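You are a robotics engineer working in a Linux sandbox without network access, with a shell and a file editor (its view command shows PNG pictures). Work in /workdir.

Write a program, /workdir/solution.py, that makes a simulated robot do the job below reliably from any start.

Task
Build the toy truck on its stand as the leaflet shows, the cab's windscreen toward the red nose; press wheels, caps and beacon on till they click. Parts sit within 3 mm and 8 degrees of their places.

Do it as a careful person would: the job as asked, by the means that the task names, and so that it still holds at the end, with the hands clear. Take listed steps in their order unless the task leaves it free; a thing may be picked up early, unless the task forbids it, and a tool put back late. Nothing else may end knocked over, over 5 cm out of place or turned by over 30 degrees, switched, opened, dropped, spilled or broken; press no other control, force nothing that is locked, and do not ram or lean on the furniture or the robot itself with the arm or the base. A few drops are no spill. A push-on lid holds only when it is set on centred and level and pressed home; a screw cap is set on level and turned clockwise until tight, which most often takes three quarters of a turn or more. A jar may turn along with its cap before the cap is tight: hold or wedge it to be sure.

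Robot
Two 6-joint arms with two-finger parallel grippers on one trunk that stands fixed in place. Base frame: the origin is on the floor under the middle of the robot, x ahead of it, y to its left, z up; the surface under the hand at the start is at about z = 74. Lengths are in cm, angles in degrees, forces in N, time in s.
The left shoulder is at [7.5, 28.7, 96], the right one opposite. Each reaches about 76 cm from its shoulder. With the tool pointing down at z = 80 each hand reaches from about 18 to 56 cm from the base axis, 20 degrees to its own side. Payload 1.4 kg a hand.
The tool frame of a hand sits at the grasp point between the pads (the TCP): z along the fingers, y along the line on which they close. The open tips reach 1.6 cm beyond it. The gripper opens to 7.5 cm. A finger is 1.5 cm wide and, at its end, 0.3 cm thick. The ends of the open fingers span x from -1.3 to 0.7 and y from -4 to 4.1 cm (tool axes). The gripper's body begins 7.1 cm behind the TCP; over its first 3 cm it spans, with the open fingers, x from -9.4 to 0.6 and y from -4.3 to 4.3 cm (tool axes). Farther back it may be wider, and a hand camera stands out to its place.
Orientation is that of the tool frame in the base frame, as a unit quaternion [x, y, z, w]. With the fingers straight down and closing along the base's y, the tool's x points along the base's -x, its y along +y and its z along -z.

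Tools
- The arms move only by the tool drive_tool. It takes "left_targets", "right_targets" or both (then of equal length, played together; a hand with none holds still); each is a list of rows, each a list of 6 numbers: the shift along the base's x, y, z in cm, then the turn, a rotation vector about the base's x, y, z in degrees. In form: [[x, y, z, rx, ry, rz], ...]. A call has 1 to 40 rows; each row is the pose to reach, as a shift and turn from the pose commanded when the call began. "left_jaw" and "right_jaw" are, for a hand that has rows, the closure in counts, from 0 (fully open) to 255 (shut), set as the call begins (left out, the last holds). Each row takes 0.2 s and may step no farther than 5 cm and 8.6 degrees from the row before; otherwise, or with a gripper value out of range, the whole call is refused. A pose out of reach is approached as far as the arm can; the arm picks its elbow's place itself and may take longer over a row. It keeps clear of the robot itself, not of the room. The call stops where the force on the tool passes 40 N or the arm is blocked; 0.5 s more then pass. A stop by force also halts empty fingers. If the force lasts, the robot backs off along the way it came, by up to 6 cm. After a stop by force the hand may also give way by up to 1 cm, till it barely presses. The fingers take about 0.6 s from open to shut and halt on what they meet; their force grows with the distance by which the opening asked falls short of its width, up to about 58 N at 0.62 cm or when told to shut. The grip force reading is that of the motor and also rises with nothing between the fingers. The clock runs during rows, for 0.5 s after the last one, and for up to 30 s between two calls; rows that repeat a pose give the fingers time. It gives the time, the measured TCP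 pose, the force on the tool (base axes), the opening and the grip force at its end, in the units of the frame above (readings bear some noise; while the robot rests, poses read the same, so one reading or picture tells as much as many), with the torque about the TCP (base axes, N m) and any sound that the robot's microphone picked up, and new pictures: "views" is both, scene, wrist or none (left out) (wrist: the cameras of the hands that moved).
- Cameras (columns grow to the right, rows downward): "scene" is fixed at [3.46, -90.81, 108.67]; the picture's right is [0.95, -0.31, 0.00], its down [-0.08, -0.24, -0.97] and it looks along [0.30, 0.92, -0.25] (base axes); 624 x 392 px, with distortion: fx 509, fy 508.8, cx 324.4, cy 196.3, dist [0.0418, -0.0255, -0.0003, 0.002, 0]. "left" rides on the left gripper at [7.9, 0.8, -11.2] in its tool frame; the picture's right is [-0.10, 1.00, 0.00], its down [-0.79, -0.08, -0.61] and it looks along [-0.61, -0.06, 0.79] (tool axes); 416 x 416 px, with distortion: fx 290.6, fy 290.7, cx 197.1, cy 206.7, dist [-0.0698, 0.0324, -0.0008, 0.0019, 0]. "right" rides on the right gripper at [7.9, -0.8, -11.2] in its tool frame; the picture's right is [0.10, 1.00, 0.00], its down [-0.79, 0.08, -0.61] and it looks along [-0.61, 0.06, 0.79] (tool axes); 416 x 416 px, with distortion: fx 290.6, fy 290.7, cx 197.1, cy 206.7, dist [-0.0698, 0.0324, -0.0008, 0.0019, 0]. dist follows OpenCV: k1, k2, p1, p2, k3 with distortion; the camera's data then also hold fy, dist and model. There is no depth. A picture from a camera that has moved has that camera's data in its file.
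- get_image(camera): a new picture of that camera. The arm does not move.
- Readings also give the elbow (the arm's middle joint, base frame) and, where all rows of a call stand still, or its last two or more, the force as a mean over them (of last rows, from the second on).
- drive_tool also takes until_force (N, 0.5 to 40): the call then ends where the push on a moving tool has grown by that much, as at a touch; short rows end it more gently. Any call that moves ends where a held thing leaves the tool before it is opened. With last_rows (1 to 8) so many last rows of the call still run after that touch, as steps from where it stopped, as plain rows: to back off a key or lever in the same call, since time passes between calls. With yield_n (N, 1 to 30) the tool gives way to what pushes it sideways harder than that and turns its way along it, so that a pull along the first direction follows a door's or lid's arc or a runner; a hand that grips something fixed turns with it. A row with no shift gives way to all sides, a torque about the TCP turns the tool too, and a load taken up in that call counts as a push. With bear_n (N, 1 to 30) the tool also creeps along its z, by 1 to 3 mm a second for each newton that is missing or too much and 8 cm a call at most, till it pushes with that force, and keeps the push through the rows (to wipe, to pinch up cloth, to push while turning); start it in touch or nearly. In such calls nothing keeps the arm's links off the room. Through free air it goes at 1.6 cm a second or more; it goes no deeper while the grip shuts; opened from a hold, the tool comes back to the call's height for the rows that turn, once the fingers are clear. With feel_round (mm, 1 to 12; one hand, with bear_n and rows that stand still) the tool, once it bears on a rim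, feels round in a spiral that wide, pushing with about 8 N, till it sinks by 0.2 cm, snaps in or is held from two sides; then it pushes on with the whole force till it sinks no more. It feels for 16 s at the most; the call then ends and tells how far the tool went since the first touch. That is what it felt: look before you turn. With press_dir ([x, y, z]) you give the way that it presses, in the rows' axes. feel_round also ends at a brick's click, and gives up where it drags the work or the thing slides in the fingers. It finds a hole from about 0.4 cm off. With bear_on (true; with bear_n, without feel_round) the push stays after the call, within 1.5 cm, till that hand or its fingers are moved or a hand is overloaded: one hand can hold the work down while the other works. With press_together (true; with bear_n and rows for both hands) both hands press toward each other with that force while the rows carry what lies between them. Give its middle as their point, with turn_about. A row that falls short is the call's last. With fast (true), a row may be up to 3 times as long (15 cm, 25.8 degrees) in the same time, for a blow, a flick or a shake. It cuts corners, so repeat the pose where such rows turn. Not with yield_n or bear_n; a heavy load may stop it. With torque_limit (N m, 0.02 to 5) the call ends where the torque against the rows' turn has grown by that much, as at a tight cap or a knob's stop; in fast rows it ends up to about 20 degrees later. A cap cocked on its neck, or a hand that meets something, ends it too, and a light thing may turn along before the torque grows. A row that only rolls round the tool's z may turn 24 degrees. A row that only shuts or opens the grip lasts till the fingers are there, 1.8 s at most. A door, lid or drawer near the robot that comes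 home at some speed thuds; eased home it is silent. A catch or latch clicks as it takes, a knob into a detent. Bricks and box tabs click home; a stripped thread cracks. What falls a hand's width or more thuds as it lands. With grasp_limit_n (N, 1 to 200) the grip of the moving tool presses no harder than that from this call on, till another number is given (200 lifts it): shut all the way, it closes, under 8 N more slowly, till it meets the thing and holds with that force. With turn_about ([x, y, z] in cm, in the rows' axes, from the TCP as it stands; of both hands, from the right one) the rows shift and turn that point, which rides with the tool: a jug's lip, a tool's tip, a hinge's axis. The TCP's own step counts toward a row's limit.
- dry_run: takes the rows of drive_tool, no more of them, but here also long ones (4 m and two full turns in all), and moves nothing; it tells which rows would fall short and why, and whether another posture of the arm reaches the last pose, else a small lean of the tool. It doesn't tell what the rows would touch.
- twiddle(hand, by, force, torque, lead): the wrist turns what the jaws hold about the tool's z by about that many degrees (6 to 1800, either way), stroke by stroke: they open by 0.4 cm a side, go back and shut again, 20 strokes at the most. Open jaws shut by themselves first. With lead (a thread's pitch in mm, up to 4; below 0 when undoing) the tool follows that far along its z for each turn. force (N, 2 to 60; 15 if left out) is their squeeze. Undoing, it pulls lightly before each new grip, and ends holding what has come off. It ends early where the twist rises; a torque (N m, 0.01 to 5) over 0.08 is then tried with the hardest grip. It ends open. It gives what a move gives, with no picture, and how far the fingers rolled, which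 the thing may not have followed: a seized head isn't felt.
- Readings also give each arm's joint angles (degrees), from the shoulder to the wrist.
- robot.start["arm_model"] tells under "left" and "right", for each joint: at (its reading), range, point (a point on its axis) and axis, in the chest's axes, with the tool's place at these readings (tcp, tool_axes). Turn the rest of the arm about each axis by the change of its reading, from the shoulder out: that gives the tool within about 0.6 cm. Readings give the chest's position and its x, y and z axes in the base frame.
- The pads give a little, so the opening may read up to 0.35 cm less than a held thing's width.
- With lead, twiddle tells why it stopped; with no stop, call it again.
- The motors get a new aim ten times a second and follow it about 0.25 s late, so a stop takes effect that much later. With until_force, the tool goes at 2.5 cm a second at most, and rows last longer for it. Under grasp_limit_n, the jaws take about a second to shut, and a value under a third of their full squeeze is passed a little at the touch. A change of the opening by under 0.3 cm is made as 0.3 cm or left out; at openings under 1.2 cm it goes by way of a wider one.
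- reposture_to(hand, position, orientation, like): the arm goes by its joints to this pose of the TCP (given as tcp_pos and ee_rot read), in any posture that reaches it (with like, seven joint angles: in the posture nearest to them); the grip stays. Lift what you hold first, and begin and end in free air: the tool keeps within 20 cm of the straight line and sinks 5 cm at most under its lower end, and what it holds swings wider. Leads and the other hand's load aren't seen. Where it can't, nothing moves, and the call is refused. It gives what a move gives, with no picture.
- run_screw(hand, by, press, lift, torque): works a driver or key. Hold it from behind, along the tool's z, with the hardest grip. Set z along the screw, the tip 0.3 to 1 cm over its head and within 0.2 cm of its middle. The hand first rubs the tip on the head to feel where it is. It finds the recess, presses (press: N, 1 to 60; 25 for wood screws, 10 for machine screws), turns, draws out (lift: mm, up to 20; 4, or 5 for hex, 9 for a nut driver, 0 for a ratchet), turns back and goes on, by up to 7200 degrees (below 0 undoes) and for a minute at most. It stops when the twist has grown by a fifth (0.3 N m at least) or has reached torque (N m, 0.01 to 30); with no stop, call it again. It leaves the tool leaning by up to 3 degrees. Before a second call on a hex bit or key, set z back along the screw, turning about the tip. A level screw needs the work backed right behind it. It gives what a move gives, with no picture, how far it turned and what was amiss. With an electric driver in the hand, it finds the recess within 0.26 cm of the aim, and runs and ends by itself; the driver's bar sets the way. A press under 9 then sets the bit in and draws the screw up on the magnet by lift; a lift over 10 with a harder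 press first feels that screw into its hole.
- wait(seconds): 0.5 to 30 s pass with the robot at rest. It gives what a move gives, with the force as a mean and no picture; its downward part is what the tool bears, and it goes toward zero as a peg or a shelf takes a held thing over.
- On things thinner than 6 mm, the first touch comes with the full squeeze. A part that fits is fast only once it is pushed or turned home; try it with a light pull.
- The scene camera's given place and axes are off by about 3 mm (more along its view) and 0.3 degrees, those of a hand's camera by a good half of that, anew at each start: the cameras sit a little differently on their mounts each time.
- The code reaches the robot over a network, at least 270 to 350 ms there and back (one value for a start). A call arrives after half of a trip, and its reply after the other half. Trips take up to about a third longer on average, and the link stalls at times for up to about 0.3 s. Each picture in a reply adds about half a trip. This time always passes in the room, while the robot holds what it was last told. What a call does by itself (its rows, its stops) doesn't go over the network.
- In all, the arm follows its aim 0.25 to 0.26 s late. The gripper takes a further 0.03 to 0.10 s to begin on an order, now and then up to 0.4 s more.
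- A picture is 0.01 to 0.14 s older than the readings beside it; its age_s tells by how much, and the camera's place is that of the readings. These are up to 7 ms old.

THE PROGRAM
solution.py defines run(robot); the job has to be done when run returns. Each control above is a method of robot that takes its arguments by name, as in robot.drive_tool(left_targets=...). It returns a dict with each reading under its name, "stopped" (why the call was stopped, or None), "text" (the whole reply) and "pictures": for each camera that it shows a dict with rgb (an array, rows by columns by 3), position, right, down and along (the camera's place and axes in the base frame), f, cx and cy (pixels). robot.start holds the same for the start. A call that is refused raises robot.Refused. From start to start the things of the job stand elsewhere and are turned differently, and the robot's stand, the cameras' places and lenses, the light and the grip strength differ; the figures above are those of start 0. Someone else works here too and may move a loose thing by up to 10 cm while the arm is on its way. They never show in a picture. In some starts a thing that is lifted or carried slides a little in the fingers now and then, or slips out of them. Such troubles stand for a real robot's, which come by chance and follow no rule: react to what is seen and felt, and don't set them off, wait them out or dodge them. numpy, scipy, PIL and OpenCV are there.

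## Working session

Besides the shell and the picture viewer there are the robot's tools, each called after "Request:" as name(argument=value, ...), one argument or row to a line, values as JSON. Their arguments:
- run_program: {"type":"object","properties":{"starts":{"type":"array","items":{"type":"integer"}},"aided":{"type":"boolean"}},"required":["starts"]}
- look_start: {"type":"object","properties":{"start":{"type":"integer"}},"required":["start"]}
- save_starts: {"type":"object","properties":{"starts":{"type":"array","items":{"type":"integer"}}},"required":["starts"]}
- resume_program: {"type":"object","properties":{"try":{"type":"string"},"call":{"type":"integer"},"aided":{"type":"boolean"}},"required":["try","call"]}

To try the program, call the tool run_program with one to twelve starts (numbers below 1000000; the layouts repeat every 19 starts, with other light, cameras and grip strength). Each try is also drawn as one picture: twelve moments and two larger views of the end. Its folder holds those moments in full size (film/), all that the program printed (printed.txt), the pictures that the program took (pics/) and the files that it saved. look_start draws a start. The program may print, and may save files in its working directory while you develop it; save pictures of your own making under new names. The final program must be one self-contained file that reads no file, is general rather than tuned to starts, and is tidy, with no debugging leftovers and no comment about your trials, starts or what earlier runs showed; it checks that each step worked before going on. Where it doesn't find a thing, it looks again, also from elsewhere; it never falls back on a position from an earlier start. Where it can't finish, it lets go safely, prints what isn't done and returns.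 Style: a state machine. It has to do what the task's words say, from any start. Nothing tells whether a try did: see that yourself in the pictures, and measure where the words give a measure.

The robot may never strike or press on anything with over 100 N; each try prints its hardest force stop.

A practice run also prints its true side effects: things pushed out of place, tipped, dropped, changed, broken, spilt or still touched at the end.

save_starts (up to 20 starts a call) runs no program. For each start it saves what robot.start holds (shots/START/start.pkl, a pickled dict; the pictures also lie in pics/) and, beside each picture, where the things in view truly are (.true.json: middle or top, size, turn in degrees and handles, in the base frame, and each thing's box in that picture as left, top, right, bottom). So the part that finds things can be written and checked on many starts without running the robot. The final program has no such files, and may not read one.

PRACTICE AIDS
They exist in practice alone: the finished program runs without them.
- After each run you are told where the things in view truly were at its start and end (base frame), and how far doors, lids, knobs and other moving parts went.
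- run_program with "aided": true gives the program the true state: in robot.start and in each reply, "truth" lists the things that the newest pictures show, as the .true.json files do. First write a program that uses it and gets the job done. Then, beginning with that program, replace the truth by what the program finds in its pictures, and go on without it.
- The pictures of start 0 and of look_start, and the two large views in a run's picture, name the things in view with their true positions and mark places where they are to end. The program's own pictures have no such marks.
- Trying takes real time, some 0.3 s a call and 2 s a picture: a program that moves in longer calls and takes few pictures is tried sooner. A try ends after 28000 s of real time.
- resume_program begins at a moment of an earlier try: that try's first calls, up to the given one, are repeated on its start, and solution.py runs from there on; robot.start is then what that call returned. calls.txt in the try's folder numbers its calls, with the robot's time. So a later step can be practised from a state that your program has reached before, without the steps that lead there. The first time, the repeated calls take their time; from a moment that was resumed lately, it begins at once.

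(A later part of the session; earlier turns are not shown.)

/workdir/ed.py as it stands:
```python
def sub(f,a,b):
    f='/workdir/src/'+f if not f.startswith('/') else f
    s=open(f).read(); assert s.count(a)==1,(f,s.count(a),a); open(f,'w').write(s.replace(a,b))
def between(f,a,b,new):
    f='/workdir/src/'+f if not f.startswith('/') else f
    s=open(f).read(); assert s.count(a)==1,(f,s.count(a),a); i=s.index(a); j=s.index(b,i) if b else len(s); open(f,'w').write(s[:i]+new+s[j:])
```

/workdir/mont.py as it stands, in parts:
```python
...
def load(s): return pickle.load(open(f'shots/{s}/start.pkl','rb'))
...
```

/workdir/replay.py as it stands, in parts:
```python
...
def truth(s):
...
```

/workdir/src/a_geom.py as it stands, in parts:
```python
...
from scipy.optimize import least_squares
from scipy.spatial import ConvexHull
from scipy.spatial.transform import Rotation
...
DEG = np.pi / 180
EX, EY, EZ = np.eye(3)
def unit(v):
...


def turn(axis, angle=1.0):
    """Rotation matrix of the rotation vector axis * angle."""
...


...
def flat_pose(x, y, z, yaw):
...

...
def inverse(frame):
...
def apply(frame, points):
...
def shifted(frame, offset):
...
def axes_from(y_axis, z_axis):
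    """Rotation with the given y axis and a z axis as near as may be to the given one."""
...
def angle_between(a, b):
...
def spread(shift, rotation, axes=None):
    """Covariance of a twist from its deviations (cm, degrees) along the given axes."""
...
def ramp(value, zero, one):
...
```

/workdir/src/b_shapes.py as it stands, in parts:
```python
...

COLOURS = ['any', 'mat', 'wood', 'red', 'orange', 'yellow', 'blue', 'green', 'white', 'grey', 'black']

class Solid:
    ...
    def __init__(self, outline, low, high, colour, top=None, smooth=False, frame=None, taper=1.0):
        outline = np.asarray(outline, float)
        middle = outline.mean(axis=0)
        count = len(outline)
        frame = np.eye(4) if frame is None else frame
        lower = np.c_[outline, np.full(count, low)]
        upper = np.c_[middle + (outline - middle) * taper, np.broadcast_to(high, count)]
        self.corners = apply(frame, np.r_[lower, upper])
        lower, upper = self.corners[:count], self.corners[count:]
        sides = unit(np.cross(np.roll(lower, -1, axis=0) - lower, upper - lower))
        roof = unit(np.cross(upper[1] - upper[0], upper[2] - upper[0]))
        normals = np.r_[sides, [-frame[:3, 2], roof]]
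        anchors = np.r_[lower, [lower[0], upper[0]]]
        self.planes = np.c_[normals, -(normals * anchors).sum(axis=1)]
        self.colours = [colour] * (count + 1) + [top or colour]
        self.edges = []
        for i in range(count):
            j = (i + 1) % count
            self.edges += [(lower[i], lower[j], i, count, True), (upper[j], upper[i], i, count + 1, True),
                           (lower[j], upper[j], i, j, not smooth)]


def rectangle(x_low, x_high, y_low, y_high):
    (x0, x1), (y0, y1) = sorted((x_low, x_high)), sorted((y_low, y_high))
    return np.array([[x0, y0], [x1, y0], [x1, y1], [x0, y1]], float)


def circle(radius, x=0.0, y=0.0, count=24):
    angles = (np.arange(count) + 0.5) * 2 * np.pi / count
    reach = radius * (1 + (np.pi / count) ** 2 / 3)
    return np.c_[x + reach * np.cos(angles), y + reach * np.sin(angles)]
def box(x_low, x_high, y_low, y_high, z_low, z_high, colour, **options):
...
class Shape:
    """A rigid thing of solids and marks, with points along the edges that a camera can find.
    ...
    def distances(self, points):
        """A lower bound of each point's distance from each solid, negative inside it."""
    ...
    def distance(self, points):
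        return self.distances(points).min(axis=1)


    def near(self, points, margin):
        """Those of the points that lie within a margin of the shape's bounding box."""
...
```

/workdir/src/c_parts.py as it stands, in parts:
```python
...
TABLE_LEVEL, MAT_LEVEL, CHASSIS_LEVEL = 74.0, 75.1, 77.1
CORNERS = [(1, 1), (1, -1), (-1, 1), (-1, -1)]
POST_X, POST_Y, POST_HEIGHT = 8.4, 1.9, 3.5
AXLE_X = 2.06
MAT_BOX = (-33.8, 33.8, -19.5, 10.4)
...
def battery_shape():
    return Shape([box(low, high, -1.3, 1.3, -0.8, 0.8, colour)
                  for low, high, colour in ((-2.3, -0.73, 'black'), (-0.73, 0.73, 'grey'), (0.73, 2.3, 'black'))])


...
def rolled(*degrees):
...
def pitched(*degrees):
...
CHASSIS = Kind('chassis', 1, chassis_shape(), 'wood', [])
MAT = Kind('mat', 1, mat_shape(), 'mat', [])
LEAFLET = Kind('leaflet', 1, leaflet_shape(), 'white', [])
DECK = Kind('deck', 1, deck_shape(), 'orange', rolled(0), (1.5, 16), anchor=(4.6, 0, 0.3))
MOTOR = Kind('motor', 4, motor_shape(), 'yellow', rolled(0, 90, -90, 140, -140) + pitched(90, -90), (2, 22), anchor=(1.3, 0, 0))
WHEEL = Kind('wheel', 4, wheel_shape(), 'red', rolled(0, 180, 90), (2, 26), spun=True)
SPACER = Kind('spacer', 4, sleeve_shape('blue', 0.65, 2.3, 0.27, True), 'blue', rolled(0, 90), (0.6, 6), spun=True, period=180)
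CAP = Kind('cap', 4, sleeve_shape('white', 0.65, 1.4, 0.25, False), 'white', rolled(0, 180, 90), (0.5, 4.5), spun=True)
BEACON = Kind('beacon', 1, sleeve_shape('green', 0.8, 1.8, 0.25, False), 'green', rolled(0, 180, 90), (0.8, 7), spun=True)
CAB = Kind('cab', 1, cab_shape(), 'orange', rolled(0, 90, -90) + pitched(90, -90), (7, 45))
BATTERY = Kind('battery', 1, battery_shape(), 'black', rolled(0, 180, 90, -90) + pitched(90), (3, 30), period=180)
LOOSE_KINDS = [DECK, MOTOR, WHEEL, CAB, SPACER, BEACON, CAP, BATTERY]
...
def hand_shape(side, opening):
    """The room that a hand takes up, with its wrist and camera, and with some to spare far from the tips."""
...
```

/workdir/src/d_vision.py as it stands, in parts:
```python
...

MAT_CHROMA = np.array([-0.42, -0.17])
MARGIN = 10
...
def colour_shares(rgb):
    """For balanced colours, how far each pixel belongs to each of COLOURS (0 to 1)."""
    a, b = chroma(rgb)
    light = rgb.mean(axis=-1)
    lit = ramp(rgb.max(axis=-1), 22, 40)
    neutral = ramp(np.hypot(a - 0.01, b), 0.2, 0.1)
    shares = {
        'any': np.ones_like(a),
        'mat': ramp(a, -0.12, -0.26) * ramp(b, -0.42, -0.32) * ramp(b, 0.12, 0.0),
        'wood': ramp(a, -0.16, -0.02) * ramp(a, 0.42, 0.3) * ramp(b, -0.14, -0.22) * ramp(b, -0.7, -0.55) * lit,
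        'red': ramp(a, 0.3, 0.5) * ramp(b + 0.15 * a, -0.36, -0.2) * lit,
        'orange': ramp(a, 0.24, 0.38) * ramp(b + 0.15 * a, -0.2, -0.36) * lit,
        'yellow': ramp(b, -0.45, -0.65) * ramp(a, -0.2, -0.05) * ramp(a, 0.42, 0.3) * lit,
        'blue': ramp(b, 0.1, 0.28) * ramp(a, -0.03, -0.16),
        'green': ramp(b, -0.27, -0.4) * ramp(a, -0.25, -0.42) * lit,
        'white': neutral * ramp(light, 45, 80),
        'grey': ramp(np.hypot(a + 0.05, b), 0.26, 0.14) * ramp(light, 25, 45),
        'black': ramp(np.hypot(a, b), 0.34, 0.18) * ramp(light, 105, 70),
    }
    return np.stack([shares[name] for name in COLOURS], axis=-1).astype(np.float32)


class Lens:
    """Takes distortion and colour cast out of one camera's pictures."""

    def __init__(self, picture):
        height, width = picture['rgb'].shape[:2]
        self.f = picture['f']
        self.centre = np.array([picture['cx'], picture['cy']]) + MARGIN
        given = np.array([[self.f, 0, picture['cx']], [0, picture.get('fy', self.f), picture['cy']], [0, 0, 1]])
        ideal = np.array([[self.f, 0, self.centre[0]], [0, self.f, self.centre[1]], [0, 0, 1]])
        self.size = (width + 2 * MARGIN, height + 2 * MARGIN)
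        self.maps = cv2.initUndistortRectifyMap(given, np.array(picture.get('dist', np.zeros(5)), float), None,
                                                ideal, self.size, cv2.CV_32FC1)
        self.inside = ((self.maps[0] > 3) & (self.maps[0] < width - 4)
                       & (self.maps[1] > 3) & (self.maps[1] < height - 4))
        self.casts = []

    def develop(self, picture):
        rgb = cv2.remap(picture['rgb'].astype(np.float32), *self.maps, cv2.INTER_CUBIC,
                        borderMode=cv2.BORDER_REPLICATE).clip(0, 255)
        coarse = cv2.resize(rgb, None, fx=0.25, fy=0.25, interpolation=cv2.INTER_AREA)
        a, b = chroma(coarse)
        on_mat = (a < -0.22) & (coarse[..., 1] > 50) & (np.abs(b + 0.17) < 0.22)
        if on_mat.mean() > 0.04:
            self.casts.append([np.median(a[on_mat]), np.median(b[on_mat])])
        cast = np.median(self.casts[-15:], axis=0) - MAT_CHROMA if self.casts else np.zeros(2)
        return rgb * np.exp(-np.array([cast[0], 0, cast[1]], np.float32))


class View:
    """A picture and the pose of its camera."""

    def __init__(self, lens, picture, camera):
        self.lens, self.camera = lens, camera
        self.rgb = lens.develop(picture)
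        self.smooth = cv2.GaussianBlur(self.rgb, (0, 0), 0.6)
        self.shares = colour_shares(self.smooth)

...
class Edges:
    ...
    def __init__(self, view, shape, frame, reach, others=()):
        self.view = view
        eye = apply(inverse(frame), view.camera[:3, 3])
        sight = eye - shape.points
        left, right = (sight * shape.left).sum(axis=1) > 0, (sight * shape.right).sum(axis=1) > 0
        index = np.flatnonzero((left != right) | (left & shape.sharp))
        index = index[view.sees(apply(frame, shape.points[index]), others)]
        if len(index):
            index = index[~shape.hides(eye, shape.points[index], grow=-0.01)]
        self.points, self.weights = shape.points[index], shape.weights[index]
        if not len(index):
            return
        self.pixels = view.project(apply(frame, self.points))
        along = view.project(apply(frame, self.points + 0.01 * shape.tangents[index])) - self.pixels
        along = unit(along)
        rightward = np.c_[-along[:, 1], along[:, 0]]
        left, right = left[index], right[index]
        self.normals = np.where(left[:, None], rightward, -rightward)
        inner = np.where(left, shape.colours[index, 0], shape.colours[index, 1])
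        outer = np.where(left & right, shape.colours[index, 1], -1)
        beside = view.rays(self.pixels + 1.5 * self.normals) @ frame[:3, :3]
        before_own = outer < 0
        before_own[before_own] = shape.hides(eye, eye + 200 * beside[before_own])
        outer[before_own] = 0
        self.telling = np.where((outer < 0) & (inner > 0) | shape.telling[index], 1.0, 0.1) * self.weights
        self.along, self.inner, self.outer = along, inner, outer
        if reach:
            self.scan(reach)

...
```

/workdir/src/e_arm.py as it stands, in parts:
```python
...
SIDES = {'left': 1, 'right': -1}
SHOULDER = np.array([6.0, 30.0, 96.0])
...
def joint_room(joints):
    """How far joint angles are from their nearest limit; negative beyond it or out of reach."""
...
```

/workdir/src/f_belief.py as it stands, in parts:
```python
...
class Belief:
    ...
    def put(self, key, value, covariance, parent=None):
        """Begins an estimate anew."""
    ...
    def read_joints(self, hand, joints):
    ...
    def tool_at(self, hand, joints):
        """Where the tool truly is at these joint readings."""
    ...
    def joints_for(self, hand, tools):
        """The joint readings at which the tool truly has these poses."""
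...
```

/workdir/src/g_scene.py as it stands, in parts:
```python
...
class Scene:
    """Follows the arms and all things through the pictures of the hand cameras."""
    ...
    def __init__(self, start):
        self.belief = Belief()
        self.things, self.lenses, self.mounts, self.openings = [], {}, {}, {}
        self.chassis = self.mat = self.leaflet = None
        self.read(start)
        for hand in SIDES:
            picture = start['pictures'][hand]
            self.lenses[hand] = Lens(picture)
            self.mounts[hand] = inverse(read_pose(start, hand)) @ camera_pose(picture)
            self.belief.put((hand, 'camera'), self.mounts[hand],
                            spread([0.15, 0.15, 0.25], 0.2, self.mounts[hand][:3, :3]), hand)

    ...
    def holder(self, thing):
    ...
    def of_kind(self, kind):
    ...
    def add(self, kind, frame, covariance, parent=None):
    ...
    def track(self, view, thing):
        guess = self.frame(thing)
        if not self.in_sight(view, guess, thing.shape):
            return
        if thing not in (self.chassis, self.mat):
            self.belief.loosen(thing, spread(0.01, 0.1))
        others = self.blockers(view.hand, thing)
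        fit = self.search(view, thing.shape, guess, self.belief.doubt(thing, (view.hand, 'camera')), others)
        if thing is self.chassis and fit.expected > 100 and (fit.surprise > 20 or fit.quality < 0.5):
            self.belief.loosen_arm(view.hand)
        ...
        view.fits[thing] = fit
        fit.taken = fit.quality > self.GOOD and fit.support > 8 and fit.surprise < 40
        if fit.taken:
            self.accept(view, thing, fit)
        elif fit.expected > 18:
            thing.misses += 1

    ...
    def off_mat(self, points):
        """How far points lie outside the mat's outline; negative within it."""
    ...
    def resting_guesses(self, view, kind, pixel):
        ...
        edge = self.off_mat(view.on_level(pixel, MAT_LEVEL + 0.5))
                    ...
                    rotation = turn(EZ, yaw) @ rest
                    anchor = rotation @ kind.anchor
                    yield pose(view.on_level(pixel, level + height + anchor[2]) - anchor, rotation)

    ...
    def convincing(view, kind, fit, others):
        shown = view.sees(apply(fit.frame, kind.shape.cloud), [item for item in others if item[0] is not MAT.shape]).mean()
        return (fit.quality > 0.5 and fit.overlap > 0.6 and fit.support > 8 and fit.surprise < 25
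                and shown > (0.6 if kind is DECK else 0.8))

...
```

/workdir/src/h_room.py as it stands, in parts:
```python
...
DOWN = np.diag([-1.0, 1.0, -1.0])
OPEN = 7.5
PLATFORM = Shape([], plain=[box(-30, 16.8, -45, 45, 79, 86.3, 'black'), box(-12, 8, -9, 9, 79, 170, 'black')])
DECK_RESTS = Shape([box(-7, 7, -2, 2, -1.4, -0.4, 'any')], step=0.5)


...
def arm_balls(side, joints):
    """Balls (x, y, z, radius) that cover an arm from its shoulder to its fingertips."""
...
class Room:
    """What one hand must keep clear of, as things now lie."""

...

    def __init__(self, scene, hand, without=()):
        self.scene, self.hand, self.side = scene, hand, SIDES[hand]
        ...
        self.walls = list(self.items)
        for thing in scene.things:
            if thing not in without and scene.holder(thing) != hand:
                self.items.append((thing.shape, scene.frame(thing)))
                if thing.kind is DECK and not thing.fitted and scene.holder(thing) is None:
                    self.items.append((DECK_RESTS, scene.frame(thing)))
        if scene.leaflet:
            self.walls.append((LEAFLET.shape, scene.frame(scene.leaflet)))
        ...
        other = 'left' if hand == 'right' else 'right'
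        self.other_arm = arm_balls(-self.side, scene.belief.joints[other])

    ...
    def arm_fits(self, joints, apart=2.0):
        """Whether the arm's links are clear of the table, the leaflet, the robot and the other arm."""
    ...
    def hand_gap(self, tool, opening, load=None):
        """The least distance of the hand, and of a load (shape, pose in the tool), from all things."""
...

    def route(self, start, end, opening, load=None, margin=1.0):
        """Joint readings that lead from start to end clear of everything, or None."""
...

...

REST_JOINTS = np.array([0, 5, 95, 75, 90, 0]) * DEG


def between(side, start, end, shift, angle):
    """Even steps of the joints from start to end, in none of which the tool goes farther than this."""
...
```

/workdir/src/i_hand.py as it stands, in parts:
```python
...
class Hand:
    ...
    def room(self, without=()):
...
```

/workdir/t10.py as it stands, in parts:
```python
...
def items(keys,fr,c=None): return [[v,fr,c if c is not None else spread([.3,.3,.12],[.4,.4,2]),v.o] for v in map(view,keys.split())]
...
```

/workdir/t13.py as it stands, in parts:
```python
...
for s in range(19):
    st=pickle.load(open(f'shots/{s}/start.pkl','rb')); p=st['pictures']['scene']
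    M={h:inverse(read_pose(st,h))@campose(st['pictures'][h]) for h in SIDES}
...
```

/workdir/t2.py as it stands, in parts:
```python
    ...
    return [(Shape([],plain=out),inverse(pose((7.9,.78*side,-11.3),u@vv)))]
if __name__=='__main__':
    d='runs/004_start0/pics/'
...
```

View /workdir/v/a.png

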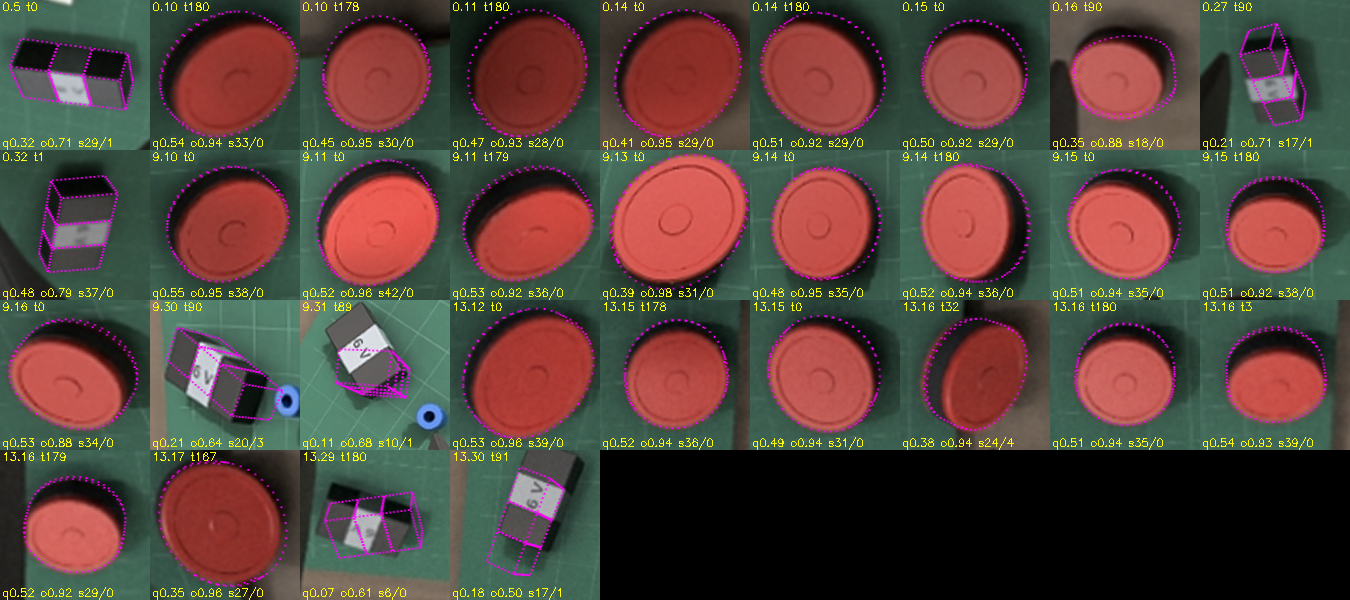

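```bash
cd /workdir; python3 - <<'EOF'
from ed import *
sub('b_shapes.py',"'white', 'grey', 'black']","'white', 'bright', 'grey', 'black']")
sub('d_vision.py',"MAT_CHROMA = np.array([-0.42, -0.17])","MAT_TINT = np.array([-0.42, -0.17, np.log(110)])")
sub('d_vision.py',"""        'grey': ramp""","""        'bright': neutral * ramp(light, 90, 115),
        'grey': ramp""")
sub('d_vision.py',"ramp(light, 105, 70)","ramp(light, 100, 75)")
between('d_vision.py',"            self.casts.append(","class View:",'''            self.casts.append([np.median(a[on_mat]), np.median(b[on_mat]), np.log(np.percentile(coarse[on_mat, 1], 80))])
        red, blue, light = np.median(self.casts[-15:], axis=0) - MAT_TINT if self.casts else np.zeros(3)
        return rgb * np.exp(-light - np.array([red, 0, blue])).astype(np.float32)


''')
sub('d_vision.py',"Takes distortion and colour cast out of one camera's pictures.","Takes distortion, colour cast and exposure out of one camera's pictures, going by the green mat.")
sub('d_vision.py',"        self.along, self.inner, self.outer = along, inner, outer\n","        self.telling[inner == COLOURS.index('black')] *= 0.35\n        self.along, self.inner, self.outer = along, inner, outer\n")
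sub('c_parts.py',"0.25, False), 'white', rolled","0.25, False), 'bright', rolled")
sub('c_parts.py',"battery_shape(), 'black', rolled(0, 180, 90, -90) + pitched(90), (3, 30), period=180)","battery_shape(), 'bright', rolled(0, 90), (1.5, 9), period=180)")
sub('c_parts.py',"(-0.73, 0.73, 'grey')","(-0.73, 0.73, 'white')")
sub('g_scene.py',"""                    anchor = rotation @ kind.anchor
""","""                    anchor = rotation @ kind.anchor + (0.8 * height * EZ if kind.colour == 'bright' else 0)
""")
sub('g_scene.py',"fit.quality > self.GOOD and fit.support > 8 and fit.surprise < 40","fit.quality > self.GOOD and fit.support > 6 and fit.surprise < 40")
sub('g_scene.py',"elif fit.expected > 18:","elif fit.expected > 14:")
sub('g_scene.py',"fit.overlap > 0.6 and fit.support > 8","fit.overlap > 0.6 and fit.support > 6")
EOF
export OMP_NUM_THREADS=1 OPENBLAS_NUM_THREADS=1; python3 t12.py
```

```text
0 time 14.779059171676636 [(chassis, 26), (mat, 30), (leaflet, 21), (motor, 19), (motor, 13), (spacer, 5), (deck, 9), (motor, 8), (wheel, 3), (wheel, 4), (wheel, 7), (motor, 5), (spacer, 1), (spacer, 2), (spacer, 2), (battery, 4), (cap, 3), (cab, 5), (spacer, 4), (cap, 2), (cap, 3), (wheel, 1)]
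 missing [('cap', array([55.7, -9.7, 74.9]))]
9 time 13.96842885017395 [(chassis, 24), (mat, 29), (leaflet, 18), (deck, 17), (spacer, 6), (cap, 4), (spacer, 11), (battery, 6), (wheel, 3), (wheel, 6), (wheel, 4), (wheel, 5), (motor, 7), (motor, 5), (motor, 5), (cap, 2), (cap, 2), (spacer, 3), (beacon, 3), (cap, 1), (spacer, 2), (cap, 1)]
 missing [('motor', array([58.8, 24.5, 76.7])), ('cab', array([ 64.6, -21.4,  77.3]))]
13 time 14.404561996459961 [(chassis, 26), (mat, 31), (leaflet, 17), (deck, 17), (motor, 14), (motor, 5), (wheel, 6), (spacer, 4), (cap, 2), (wheel, 5), (motor, 6), (wheel, 5), (wheel, 2), (spacer, 2), (cab, 6), (cap, 5), (battery, 1), (spacer, 3), (spacer, 2)]
 missing [('motor', array([62.7, 40.5, 75.1])), ('cap', array([27.2, -7.4, 74.6]))]
```

View /workdir/v/a.png

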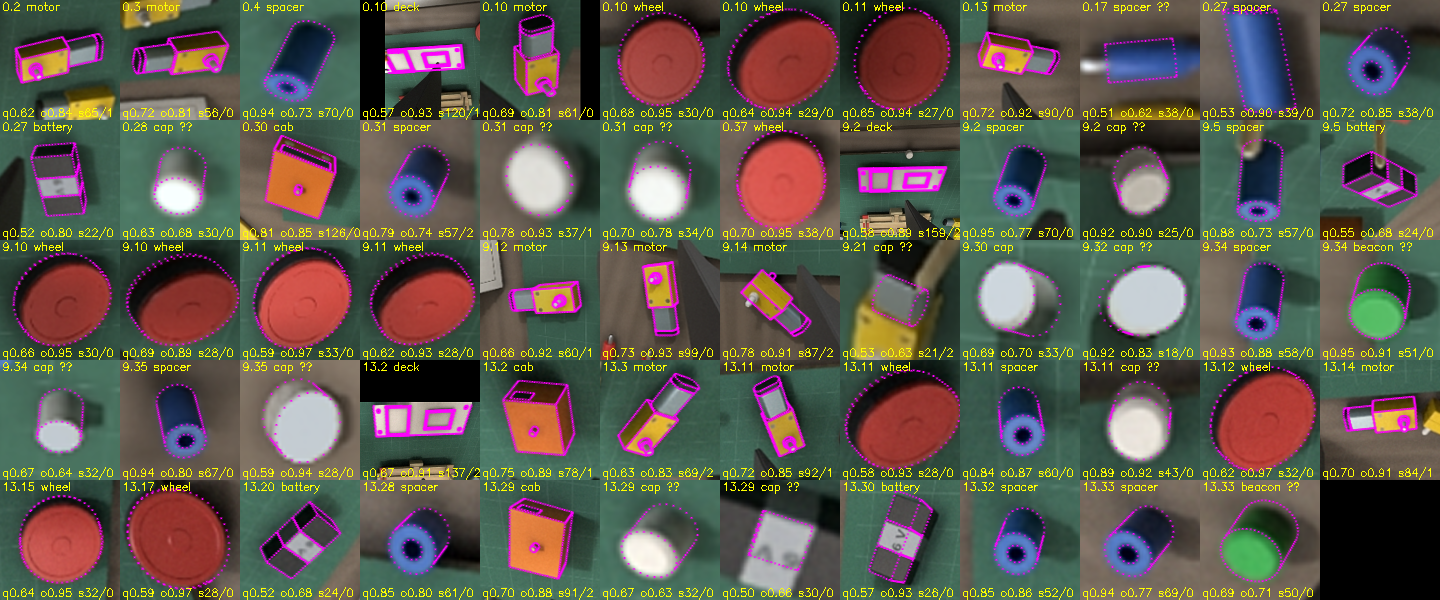

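```bash
cd /workdir; python3 - <<'EOF'
from ed import *
sub('b_shapes.py','''                           (lower[j], upper[j], i, j, not smooth)]
''','''                           (lower[j], upper[j], i, j, not smooth)]

    def top(self, frame, x, y, grow):
        """The height of the solid at this pose over each point of the floor; 0 beside it."""
        normals = self.planes[:, :3] @ frame[:3, :3].T
        offsets = self.planes[:, 3] - normals @ frame[:3, 3] - grow * np.hypot(normals[:, 0], normals[:, 1])
        rise = np.where(np.abs(normals[:, 2]) < 1e-4, 1e-4, normals[:, 2])
        heights = -(x[..., None] * normals[:, 0] + y[..., None] * normals[:, 1] + offsets) / rise
        top, bottom = heights[..., rise > 0].min(axis=-1), heights[..., rise < 0].max(axis=-1)
        return np.where(top >= bottom, top, 0)
''')
sub('b_shapes.py','''        return self.distances(points).min(axis=1)


''','''        return self.distances(points).min(axis=1)

''')
between('h_room.py',"    def __init__(self, scene, hand, without=()):","        for thing in scene.things:",'''    def __init__(self, scene, hand, without=(), alone=False):
        self.scene, self.hand, self.side = scene, hand, SIDES[hand]
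        self.items = [(PLATFORM, np.eye(4))]
        self.walls = list(self.items)
''')
sub('h_room.py',"arm_balls(-self.side, scene.belief.joints[other])","arm_balls(-self.side, REST_JOINTS if alone else scene.belief.joints[other])")
sub('h_room.py','"""What one hand must keep clear of, as things now lie."""','"""What one hand must keep clear of, as things now lie; alone, with the other arm taken to be at rest."""')
sub('h_room.py','''                if thing.kind is DECK and not thing.fitted and scene.holder(thing) is None:
                    self.items.append((DECK_RESTS, scene.frame(thing)))
''','''        if scene.deck_rests is not None:
            self.items.append((DECK_RESTS, scene.frame(scene.chassis) @ scene.deck_rests))
''')
sub('g_scene.py',"self.chassis = self.mat = self.leaflet = None","self.chassis = self.mat = self.leaflet = self.deck_rests = None")
between('h_room.py',"    def route(","REST_JOINTS =",'''    def lowest(self, tool, opening, load):
        points = apply(tool, hand_shape(self.side, round(opening, 1)).corners)
        return min(points[:, 2].min(), apply(tool @ load[1], load[0].corners)[:, 2].min() if load else np.inf)

    def route(self, start, end, opening, load=None, margin=1.0):
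        """Joint readings that lead from start to end clear of everything, or None.

        Far from both ends the way runs higher than any part that may lie unseen on the mat.
        """
        belief = self.scene.belief
        ends = belief.tool_at(self.hand, np.array([start, end]))
        slack = np.array([min(self.hand_gap(tool, opening, load), margin) - 0.15 for tool in ends])
        lows = np.array([self.lowest(tool, opening, load) for tool in ends])

        def leg(a, b):
            path = between(self.side, a, b, 1.5, 5 * DEG)
            tools = belief.tool_at(self.hand, path)
            for index in np.argsort(np.arange(len(path)) % 4):
                away = tools[index, :3, 3] - ends[:, :3, 3]
                needed = min(margin, *(slack + 0.1 * np.linalg.norm(away, axis=1)))
                height = min(CRUISE - 1, *(lows - 0.7 + 0.6 * np.linalg.norm(away[:, :2], axis=1)))
                if (self.lowest(tools[index], opening, load) < height or not self.arm_fits(path[index], 0.5)
                        or self.hand_gap(tools[index], opening, load) < needed):
                    return False
            return True

        def raised(index, extra):
            """Stops straight above one end, drawn in toward the shoulder if the arm is too short."""
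            tool, height = ends[index], max(CRUISE - lows[index], 0) + extra
            inward = unit((SHOULDER * [1, self.side, 1] - tool[:3, 3]) * [1, 1, 0])
            for pull in (0, 0.3, 0.6, 1.0) if height > 0.1 else ():
                joints = belief.joints_for(self.hand, shifted(tool, height * (EZ + pull * inward)))
                if joint_room(joints) > 0:
                    return [joints]
            return []

        def detours():
            yield []
            for low, high in ((0, 0), (3, 0), (0, 3), (3, 3), (7, 3), (3, 7), (7, 7), (12, 12)):
                yield raised(0, low) + raised(1, high)
            for height in (3, 8, 14):
                yield raised(0, height) + [REST_JOINTS] + raised(1, height)
            chance = np.random.default_rng(0)
            for _ in range(25):
                via = (start + end) / 2 + chance.normal(size=6) * [0.4, 0.3, 0.4, 0.4, 0.4, 0.6] - [0, 0.3, 0, 0, 0, 0]
                if joint_room(via) > 0:
                    yield raised(0, 4) + [via] + raised(1, 4)

        for detour in detours():
            stops = [start] + detour + [end]
            if all(leg(a, b) for a, b in zip(stops, stops[1:])):
                return np.concatenate([between(self.side, a, b, 4.0, 7.5 * DEG) for a, b in zip(stops, stops[1:])])
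        return None


class Relief:
    """The height of everything in a room over a grid on the floor."""

    CELL, CORNER, SIZE = 0.2, np.array([0.0, -75.0]), np.array([475, 750])

    def __init__(self, room):
        self.heights = np.full(self.SIZE, TABLE_LEVEL, np.float32)
        for shape, frame in room.items:
            for solid in shape.solids:
                corners = apply(frame, solid.corners)
                low, high = self.cells(corners.min(axis=0) - 0.3), self.cells(corners.max(axis=0) + 0.3) + 1
                window = slice(low[0], high[0]), slice(low[1], high[1])
                x, y = self.CORNER[:, None, None] + self.CELL * np.mgrid[window]
                self.heights[window] = np.maximum(self.heights[window], solid.top(frame, x, y, 0.05))

    def cells(self, points):
        return np.clip((points[..., :2] - self.CORNER) / self.CELL + 0.5, 0, self.SIZE - 1).astype(int)

    def above(self, points):
        """How high each point is over what lies under it."""
        cells = self.cells(points)
        return points[..., 2] - self.heights[cells[..., 0], cells[..., 1]]


''')
sub('h_room.py',"OPEN = 7.5\n","OPEN = 7.5\nCRUISE = MAT_LEVEL + 5.5\nREST_JOINTS = np.array([0, 0, 95, 75, 90, 0]) * DEG\n")
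sub('h_room.py',"REST_JOINTS = np.array([0, 5, 95, 75, 90, 0]) * DEG\n\n\n","")
sub('h_room.py',"Shape([box(-7, 7, -2, 2, -1.4, -0.4, 'any')], step=0.5)","Shape([box(-7, 7, -2, 2, -1.4, -0.45, 'any')], step=0.5)")
EOF
cat > src/j_plan.py <<'EOF'

# ---------------------------------------------------------------- choosing grasps

class Grasps:
    """The ways to take one kind of part, as poses of the tool in the part's frame.

    A pinch is the axis that the fingers close on, the middle between them, the part's width there,
    and half the size of the face or line that they can touch.
    """

    def __init__(self, kind, pinches):
        self.shape, self.fitting = kind.shape, {}
        rows = []
        for axis, middle, width, half, cost in pinches:
            grid = np.stack(np.meshgrid(*(np.linspace(-h, h, 1 + int(12 * h)) for h in half)), axis=-1).reshape(-1, 3)
            for sense in (1,) if kind.spun else (1, -1):
                for angle in np.arange(0, 360, 5) * DEG:
                    rotation = axes_from(sense * axis, turn(axis, angle) @ np.roll(axis, 1))
                    for bite in (0.1, 0.35, 0.65, 1.0, 1.5):
                        offset = np.array([-0.04 - 0.15 * bite, 0, 1.6 - bite])
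                        x, _, z = (grid @ rotation + offset).T
                        held = (x < 0.43) & (z < 1.45) & (x > -0.45 - 0.76 * (1.6 - z))
                        cover = np.hypot(np.ptp(x[held]), np.ptp(z[held])) if held.any() else 0
                        if cover > 0.4:
                            rows.append((pose(middle - rotation @ offset, rotation), width,
                                         cost + 0.8 * ramp(cover, 1.3, 0.4) + 0.3 * ramp(bite, 1.0, 0.1)))
        self.frames, self.widths, self.costs = (np.array(column) for column in zip(*rows))

    def fits(self, index, side):
        """Whether the hand itself keeps clear of the part in this grasp."""
        if (index, side) not in self.fitting:
            points = apply(inverse(self.frames[index]), self.shape.cloud)
            hand = hand_shape(side, round(self.widths[index] + 0.4, 1))
            self.fitting[index, side] = hand.distance(points).min() > 0.1
        return self.fitting[index, side]


PINCHES = {
    MOTOR: [(EX, (0, 0, 0), 6.3, (0, 0.9, 0.7), 0), (EZ, (0.5, 0, 0), 1.86, (0.9, 1.1, 0), 0),
            (EY, (0.9, 0, 0), 2.2, (1.4, 0, 0.9), 0)],
    WHEEL: [(EY, (0, 0, 0), 4.2, (0, 0, 0.6), 0)],
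    SPACER: [(EY, (0, 0, height), 1.3, (0, 0, 0.7), 0) for height in (-0.45, 0.45)],
    CAP: [(EY, (0, 0, 0), 1.3, (0, 0, 0.7), 0)],
    BEACON: [(EY, (0, 0, 0), 1.6, (0, 0, 0.9), 0)],
    DECK: [(EY, (along, 0, -0.2), 5.6, (2, 0, 0.2), 0.15 * abs(along)) for along in (0, -4, 4)],
    BATTERY: [(EX, (0, 0, 0), 4.6, (0, 1.3, 0.8), 0), (EY, (0, 0, 0), 2.6, (2, 0, 0.8), 0)],
    CAB: [(EX, (0, 0, 0.3), 4.0, (0, 2, 1.5), 0), (EY, (0, 0, 0.3), 4.6, (1.8, 0, 1.5), 0)],
}


@lru_cache(maxsize=None)
def grasps_of(kind):
    return Grasps(kind, PINCHES[kind])


@lru_cache(maxsize=200)
def hand_points(side, opening):
    """A few points at the hand's extremes, and more that cover it."""
    shape = hand_shape(side, opening)
    cloud = shape.cloud[shape.cloud[:, 2] > -14]
    cells = np.round(cloud / np.where(cloud[:, 2:] > -1.5, 0.45, 1.6))
    leans = np.array([[np.sin(angle), across, np.cos(angle)] for angle in (-1.1, -0.3, 0.3, 1.1) for across in (-0.2, 0.2)])
    extremes = shape.corners[np.unique((shape.corners @ leans.T).argmax(axis=0))]
    return extremes, cloud[np.unique(cells, axis=0, return_index=True)[1]]


def lookalikes(kind, frame, spins=24):
    """The poses in which a part takes up the same room; the first has a round part's y axis level."""
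    if not kind.spun:
        return [frame @ pose(rotation=turn(EZ, angle * DEG)) for angle in range(0, 360, kind.period)]
    level = np.arctan2(frame[2, 1], frame[2, 0])
    flips = [np.eye(3), turn(EY, np.pi)] if kind.period == 180 else [np.eye(3)]
    return [frame @ pose(rotation=turn(EZ, level + 2 * np.pi * k / spins) @ flip) for flip in flips for k in range(spins)]


class Stand:
    """What each grasp costs one hand at each of some places of a part.

    A place has poses that are alike, and offsets along which the hand comes and goes. The costs
    are first guessed from the relief and put right, when one is wanted, by an exact check.
    """

    def __init__(self, room, relief, kind, places, gape, usable=None):
        self.room, self.grasps, self.gape = room, grasps_of(kind), gape
        self.offsets = [offsets for _, offsets in places]
        self.frames = np.array([frame for frames, _ in places for frame in frames])
        self.bounds = np.cumsum([0] + [len(frames) for frames, _ in places])
        self.costs = np.full((len(self.frames), len(self.grasps.frames)), np.inf, np.float32)
        self.checked = set()
        downward = self.frames[:, 2, :3] @ self.grasps.frames[:, :3, 2].T < -0.45
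        for width in np.unique(self.grasps.widths):
            rows, columns = np.nonzero(downward & (self.grasps.widths == width) & (True if usable is None else usable))
            tools = self.frames[rows] @ self.grasps.frames[columns]
            extremes, cover = hand_points(room.side, self.opening(width))
            keep = self.clearance(relief, tools, extremes) > 0.1
            rows, columns, tools = rows[keep], columns[keep], tools[keep]
            free = joint_room(room.scene.belief.joints_for(room.hand, tools))
            keep = free > 3 * DEG
            rows, columns, tools, free = rows[keep], columns[keep], tools[keep], free[keep]
            gaps = self.clearance(relief, tools, cover)
            self.costs[rows, columns] = (np.where(gaps > 0.1, 1.2 * ramp(gaps, 0.55, 0.1), np.inf) + ramp(free, 16 * DEG, 3 * DEG)
                                         + 1.5 * (1 + tools[:, 2, 2]) + 2 * np.abs(tools[:, 2, 1]) + self.grasps.costs[columns] / 2)
        self.best = np.minimum.reduceat(self.costs, self.bounds[:-1], axis=0)

    @staticmethod
    def clearance(relief, tools, points):
        return relief.above(points @ tools[:, :3, :3].transpose(0, 2, 1) + tools[:, None, :3, 3]).min(axis=1, initial=9)

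    def opening(self, width):
        return round(min(width + self.gape, OPEN), 1)

    def row(self, place, grasp):
        return self.bounds[place] + self.costs[self.bounds[place]:self.bounds[place + 1], grasp].argmin()

    def frame(self, place, grasp):
        return self.frames[self.row(place, grasp)]

    def confirm(self, place, grasp):
        """Checks the best pose for this place and grasp, and tells whether its cost stands."""
        row = self.row(place, grasp)
        if (row, grasp) in self.checked:
            return True
        self.checked.add((row, grasp))
        if not self.grasps.fits(grasp, self.room.side):
            self.costs[:, grasp] = self.best[:, grasp] = np.inf
            return False
        tool, gap = self.frames[row] @ self.grasps.frames[grasp], np.inf
        for offset in self.offsets[place]:
            joints = self.room.scene.belief.joints_for(self.room.hand, shifted(tool, offset))
            if joint_room(joints) < 1.5 * DEG or not self.room.arm_fits(joints):
                gap = -1
            if gap > 0:
                gap = min(gap, self.room.hand_gap(shifted(tool, offset), self.opening(self.grasps.widths[grasp])))
        extra = 0.6 * ramp(gap, 0.3, 0.05) if gap > 0.05 else np.inf
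        self.costs[row, grasp] += extra
        self.best[place, grasp] = self.costs[self.bounds[place]:self.bounds[place + 1], grasp].min()
        return extra < 0.15


class Move:
    """One carry of a part by one hand: to a seat, or else to a rest on the mat."""

    def __init__(self, start, end, place, grasp, cost):
        self.hand, self.cost, self.place = start.room.hand, cost, place
        self.source, self.target = start.frame(0, grasp), end.frame(place, grasp)
        self.grasp, self.width = start.grasps.frames[grasp], start.grasps.widths[grasp]
        self.opening, self.seat = start.opening(self.width), None


class Planner:
    """Finds how to bring a part to one of its seats, by way of a rest on the mat if need be."""

    LIFT = [np.zeros(3), 1.5 * EZ, 3.5 * EZ]
    REGRASP = 1.5

    def __init__(self, scene, thing, seats, hands=tuple(SIDES)):
        self.scene, self.thing, self.kind, self.seats = scene, thing, thing.kind, seats
        self.rooms = [Room(scene, hand, [thing], alone=True) for hand in hands]
        self.relief = Relief(self.rooms[0])
        self.goals = self.stands([(lookalikes(self.kind, seat.release_pose(scene)), seat.way_in(scene)) for seat in seats], 0.5)

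    def stands(self, places, gape, usable=None):
        return [Stand(room, self.relief, self.kind, places, gape, usable) for room in self.rooms]

    def spots(self):
        """Free places on the mat, well apart from one another."""
        mat = self.scene.frame(self.scene.mat)
        x, y = np.meshgrid(np.arange(MAT_BOX[0] + 4, MAT_BOX[1] - 3.9, 1.5), np.arange(MAT_BOX[2] + 4, MAT_BOX[3] - 3.9, 1.5))
        points = apply(mat, np.c_[x.ravel(), y.ravel(), np.zeros(x.size)])
        taken = self.rooms[0].cloud[(self.rooms[0].cloud[:, 2] > MAT_LEVEL + 0.3) & (self.rooms[0].cloud[:, 2] < MAT_LEVEL + 12)]
        free = cKDTree(taken[:, :2]).query(points[:, :2])[0]
        free[self.relief.above(points) < -0.3] = 0
        spots = []
        while len(spots) < 8 and free.max() > self.kind.shape.radius + 1:
            spots.append(points[free.argmax()])
            free[np.linalg.norm(points - spots[-1], axis=1) < 7] = 0
        return spots

    def rests(self):
        """Poses in which the part may be let go on the mat, each with the pose that it settles in."""
        result = []
        for spot in self.spots():
            for rest, height, yaws in self.kind.rests[:3]:
                leans = (0, -15, 15) if self.kind is MOTOR and abs(rest[2, 2]) < 0.5 else (0,)
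                for yaw in yaws:
                    spins = 2 if len(yaws) > 1 else 24
                    settled = lookalikes(self.kind, pose(spot + height * EZ, turn(EZ, yaw) @ rest), spins)
                    for lean in leans:
                        rotation = turn(EZ, yaw) @ rest @ turn(EX, lean * DEG)
                        clear = 0.08 - (self.kind.shape.corners @ rotation[2]).min()
                        result.append((lookalikes(self.kind, pose(spot + clear * EZ, rotation), spins), settled, abs(lean) / 50))
        return result

    @staticmethod
    def cheapest(starts, ends, onward=0.0, limit=400):
        """The best move from a start to an end that is clear of everything, or None."""
        for _ in range(limit):
            totals = np.array([start.best + end.best + np.reshape(onward, (-1, 1)) for start, end in zip(starts, ends)])
            arm, place, grasp = np.unravel_index(totals.argmin(), totals.shape)
            if not np.isfinite(totals[arm, place, grasp]):
                return None
            if starts[arm].confirm(0, grasp) and ends[arm].confirm(place, grasp):
                return Move(starts[arm], ends[arm], place, grasp, totals[arm, place, grasp])
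        return None

    def plan(self):
        """The next move for the part, or None."""
        here = [(lookalikes(self.kind, self.scene.frame(self.thing)), self.LIFT)]
        for gape in (1.2, 0.6):
            starts = self.stands(here, gape)
            direct = self.cheapest(starts, self.goals)
            if direct:
                direct.seat = self.seats[direct.place]
            moves = [direct] if direct and direct.cost < 3 else [direct, self.by_rest(starts)]
            if any(moves):
                return min(filter(None, moves), key=lambda move: move.cost)
        return None

    def by_rest(self, starts):
        """The best move to a rest from which a seat can be served; failing that, to any rest in the open."""
        rests = self.rests()
        takes = np.isfinite([start.best[0] for start in starts]).any(axis=0)
        gives = np.isfinite([goal.best.min(axis=0) for goal in self.goals]).any(axis=0)
        if not rests or not takes.any():
            return None
        downs = self.stands([(frames, self.LIFT) for frames, _, _ in rests], 0.8, takes)
        ups = self.stands([(frames, self.LIFT) for _, frames, _ in rests], 1.2, gives)
        here = self.scene.frame(self.thing)[:3, 3]
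        toll = self.REGRASP + np.array([cost + 0.01 * np.linalg.norm(frames[0][:3, 3] - here) for frames, _, cost in rests])
        for _ in range(300):
            seconds = np.array([up.best + goal.best.min(axis=0) for up, goal in zip(ups, self.goals)])
            move = self.cheapest(starts, downs, toll + seconds.min(axis=(0, 2)))
            if move is None:
                break
            arm, grasp = np.unravel_index(seconds[:, move.place].argmin(), seconds[:, move.place].shape)
            if self.goals[arm].confirm(self.goals[arm].best[:, grasp].argmin(), grasp) and ups[arm].confirm(move.place, grasp):
                return move
        return self.cheapest(starts, downs, toll + 10)


class Seat:
    """The place of a part on the truck. The part goes in along a direction, for a stroke's length."""

    def __init__(self, kind, base, frame, stroke, inward=-EZ, drop=0.0):
        self.kind, self.base, self.frame, self.stroke, self.inward, self.drop = kind, base, frame, stroke, inward, drop
        self.thing = None

    def pose(self, scene):
        return scene.frame(self.base) @ self.frame

    def direction(self, scene):
        return scene.frame(self.base)[:3, :3] @ self.inward

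    def release_pose(self, scene):
        return shifted(self.pose(scene), -self.drop * self.direction(scene))

    def way_in(self, scene):
        mouth = -(self.stroke - self.drop + 0.4) * self.direction(scene)
        return [np.zeros(3), mouth, mouth + 2 * EZ]


def motor_seats(chassis):
    return [Seat(MOTOR, chassis, pose((4.15 * sx, 2.65 * sy, 1.1), axes_from(-sx * sy * EZ, sy * EY)), 0.6) for sx, sy in CORNERS]


def wheel_seat(motor):
    return Seat(WHEEL, motor, pose((AXLE_X, 0, 2.11)), 0.92)


def spacer_seats(chassis):
    return [Seat(SPACER, chassis, pose((POST_X * sx, POST_Y * sy, 1.15)), POST_HEIGHT, drop=0.3) for sx, sy in CORNERS]


def deck_seat(chassis):
    return Seat(DECK, chassis, pose((0, 0, 2.7)), 1.2, drop=0.3)


def cap_seats(chassis):
    return [Seat(CAP, chassis, pose((POST_X * sx, POST_Y * sy, 3.4)), 0.8) for sx, sy in CORNERS]


def battery_seat(deck):
    return Seat(BATTERY, deck, pose((-3.6, 0, 0.8)), 0.5)


def cab_seat(deck):
    return Seat(CAB, deck, pose((4.6, 0, 1.8)), 0.5)


def beacon_seat(cab):
    return Seat(BEACON, cab, pose((0, 0, 2.7)), 0.75)
EOF
sed -i 's/from scipy.spatial import ConvexHull/from scipy.spatial import ConvexHull, cKDTree/' src/a_geom.py
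python3 - <<'EOF'
import json,glob
for s in (0,1,9):
    seen=set()
    for f in glob.glob(f'/workdir/shots/{s}/pics/*.true.json'):
        d=json.load(open(f))
        for t in d['things']:
            k=(t['name'],tuple(t['centre']))
            if k not in seen and t['name'] in('truck deck','drive motor','truck cab','battery pack'): seen.add(k); print(s,t['name'],t['centre'],t['yaw'],t['tilt'])
    print(d.keys())
EOF
```

```text
0 drive motor [36.8, 27.0, 76.7] -163.0 0
0 drive motor [45.0, 12.2, 76.7] 100.0 0
0 drive motor [55.2, 33.3, 75.6] 73.0 0
0 drive motor [50.2, 14.5, 76.7] -85.0 0
0 truck deck [29.0, -3.5, 76.6] -91.0 0
0 truck cab [48.2, -35.5, 77.3] 166.0 0
0 battery pack [31.9, -18.9, 75.9] 12.0 0
dict_keys(['time_s', 'things'])
1 drive motor [60.1, 17.6, 75.6] 81.0 0
1 drive motor [32.1, 23.6, 75.1] 180.0 90
1 drive motor [50.2, 22.8, 75.6] 157.0 0
1 drive motor [46.7, 2.0, 76.7] 19.0 0
1 truck deck [34.0, -13.5, 76.6] -91.0 0
1 truck cab [28.8, -31.9, 77.3] 14.0 0
1 battery pack [54.8, -30.8, 75.9] -90.0 0
dict_keys(['time_s', 'things'])
9 drive motor [61.8, 45.1, 75.6] 111.0 0
9 drive motor [58.8, 24.5, 76.7] -94.0 0
9 drive motor [50.0, 43.5, 76.0] 135.0 27
9 drive motor [66.1, 28.2, 76.7] 9.0 0
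9 truck deck [44.0, 6.5, 76.6] -91.0 0
9 truck cab [64.6, -21.4, 77.3] -67.0 0
9 battery pack [64.1, -11.1, 75.9] 157.0 0
dict_keys(['time_s', 'things'])
```

```bash
cd /workdir; cat > t16.py <<'EOF'
from replay import *
import time
K={k.name:k for k in LOOSE_KINDS}
def mkscene(s):
    st=pickle.load(open(f'shots/{s}/start.pkl','rb')); sc=Scene(st); T=truth(s); Z=spread(.01,.01)
    for h in SIDES: sc.belief.read_joints(h,REST_JOINTS)
    d=[c for k,c,t in T if k=='deck'][0]
    sc.chassis=sc.add(CHASSIS,flat_pose(d[0]+14,d[1],CHASSIS_LEVEL,-90*DEG),Z); sc.mat=sc.add(MAT,pose((0,0,-2)),Z,sc.chassis)
    sc.leaflet=sc.add(LEAFLET,sc.frame(sc.chassis)@pose((0,13.5,-3.1)),Z); sc.deck_rests=pose((0,-14,-.6))
    for k,c,t in T:
        R=turn(EZ,t['yaw']*DEG)@turn(EX,t['tilt']*DEG); kind=K[k]
        if k=='cab': R=turn(EZ,t['yaw']*DEG)
        F=pose(c-R@kind.shape.middle,R); lev=MAT_LEVEL if sc.off_mat(c)<0 else TABLE_LEVEL
        low=apply(F,kind.shape.corners)[:,2].min()
        if k!='deck' and (t['tilt'] in (0,90,180) or low<lev): F[2,3]+=lev-low
        if k=='deck': F[2,3]=76.5
        sc.add(kind,F,Z)
    rng=np.random.default_rng(s)
    for kind in (CAP,BEACON,SPACER):
        while len(sc.of_kind(kind))<kind.count:
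            p=np.array([rng.uniform(24,58),rng.uniform(-42,-10),0]); p[2]=(MAT_LEVEL if sc.off_mat(p)<0 else TABLE_LEVEL)+kind.shape.half[2]
            if abs(sc.off_mat(p))>1 and Room(sc,'right').gap(CAB.shape,pose(p+1.5*EZ),False)>0: sc.add(kind,pose(p),Z)
    return sc
def desc(m,F):
    T=F@m.grasp; z=T[:3,2]; return 'tilt %+3.0f'%(np.sign(-T[2,0])*angle_between(z,-EZ)/DEG)
def do(sc,kind,seats,out):
    for t in sorted(sc.of_kind(kind),key=lambda t:abs(sc.frame(t)[2,2])):
        txt=''
        for step in range(4):
            free=[x for x in seats if not x.thing]
            if not free: return
            t0=time.time(); m=Planner(sc,t,free).plan(); dt=time.time()-t0
            if not m: txt+=' NONE(%.1fs)'%dt; free[0].thing=t; sc.belief.put(t,free[0].frame,spread(.01,.01),free[0].base); break
            txt+=' [%s w%.1f %s>%s c%.1f %.1fs]'%(m.hand[0],m.width,desc(m,m.source)[5:],desc(m,m.target)[5:],m.cost,dt)
            if m.seat: m.seat.thing=t; sc.belief.put(t,m.seat.frame,spread(.01,.01),m.seat.base); txt+=str(m.seat.pose(sc)[:2,3].round()); break
            F=m.target.copy(); r=min((turn(EZ,y)@r[0] for r in kind.rests for y in r[2]),key=lambda R:np.linalg.norm(R-F[:3,:3])) if kind is MOTOR else F[:3,:3]
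            F[:3,:3]=r; F[2,3]+=MAT_LEVEL-apply(F,kind.shape.corners)[:,2].min(); sc.belief.put(t,F,spread(.01,.01))
        else: txt+=' LOOP'; free[0].thing=t; sc.belief.put(t,free[0].frame,spread(.01,.01),free[0].base)
        out.append('%s%s'%(kind.name,txt))
if __name__=='__main__':
  for s in map(int,sys.argv[2:]):
    sc=mkscene(s); c=sc.chassis; out=[]; t0=time.time()
    ms=motor_seats(c); do(sc,MOTOR,ms,out); do(sc,WHEEL,[wheel_seat(x.thing) for x in ms if x.thing],out); do(sc,SPACER,spacer_seats(c),out)
    d=deck_seat(c); do(sc,DECK,[d],out); do(sc,CAP,cap_seats(c),out); do(sc,BATTERY,[battery_seat(d.thing)],out); cb=cab_seat(d.thing); do(sc,CAB,[cb],out)
    if cb.thing: do(sc,BEACON,[beacon_seat(cb.thing)],out)
    print('== start',s,sc.frame(c)[:2,3],'time %.0f'%(time.time()-t0),'moves',sum(o.count('w')-o.startswith('w') for o in out))
    print('\n'.join(o for o in out if sys.argv[1]=='all' or 'NONE' in o or 'LOOP' in o))
EOF
export OMP_NUM_THREADS=1 OPENBLAS_NUM_THREADS=1; python3 t16.py all 0 > v/o0 & python3 t16.py all 9; wait; cat v/o0
```

```text
Traceback (most recent call last):
  File "/workdir/t16.py", line 43, in <module>
    ms=motor_seats(c); do(sc,MOTOR,ms,out); do(sc,WHEEL,[wheel_seat(x.thing) for x in ms if x.thing],out); do(sc,SPACER,spacer_seats(c),out)
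                       ~~^^^^^^^^^^^^^^^^^
  File "/workdir/t16.py", line 32, in do
    t0=time.time(); m=Planner(sc,t,free).plan(); dt=time.time()-t0
                      ~~~~~~~^^^^^^^^^^^
  File "/workdir/src/j_plan.py", line 160, in __init__
    self.goals = self.stands([(lookalikes(self.kind, seat.release_pose(scene)), seat.way_in(scene)) for seat in seats], 0.5)
                               ~~~~~~~~~~^^^^^^^^^^^^^^^^^^^^^^^^^^^^^^^^^^^^^
  File "/workdir/src/j_plan.py", line 70, in lookalikes
    return [frame @ pose(rotation=turn(EZ, angle * DEG)) for angle in range(0, 360, kind.period)]
                                                                                    ^^^^^^^^^^^
AttributeError: 'Kind' object has no attribute 'period'
Traceback (most recent call last):
  File "/workdir/t16.py", line 43, in <module>
    ms=motor_seats(c); do(sc,MOTOR,ms,out); do(sc,WHEEL,[wheel_seat(x.thing) for x in ms if x.thing],out); do(sc,SPACER,spacer_seats(c),out)
                       ~~^^^^^^^^^^^^^^^^^
  File "/workdir/t16.py", line 32, in do
    t0=time.time(); m=Planner(sc,t,free).plan(); dt=time.time()-t0
                      ~~~~~~~^^^^^^^^^^^
  File "/workdir/src/j_plan.py", line 160, in __init__
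    self.goals = self.stands([(lookalikes(self.kind, seat.release_pose(scene)), seat.way_in(scene)) for seat in seats], 0.5)
                               ~~~~~~~~~~^^^^^^^^^^^^^^^^^^^^^^^^^^^^^^^^^^^^^
  File "/workdir/src/j_plan.py", line 70, in lookalikes
    return [frame @ pose(rotation=turn(EZ, angle * DEG)) for angle in range(0, 360, kind.period)]
                                                                                    ^^^^^^^^^^^
AttributeError: 'Kind' object has no attribute 'period'
```

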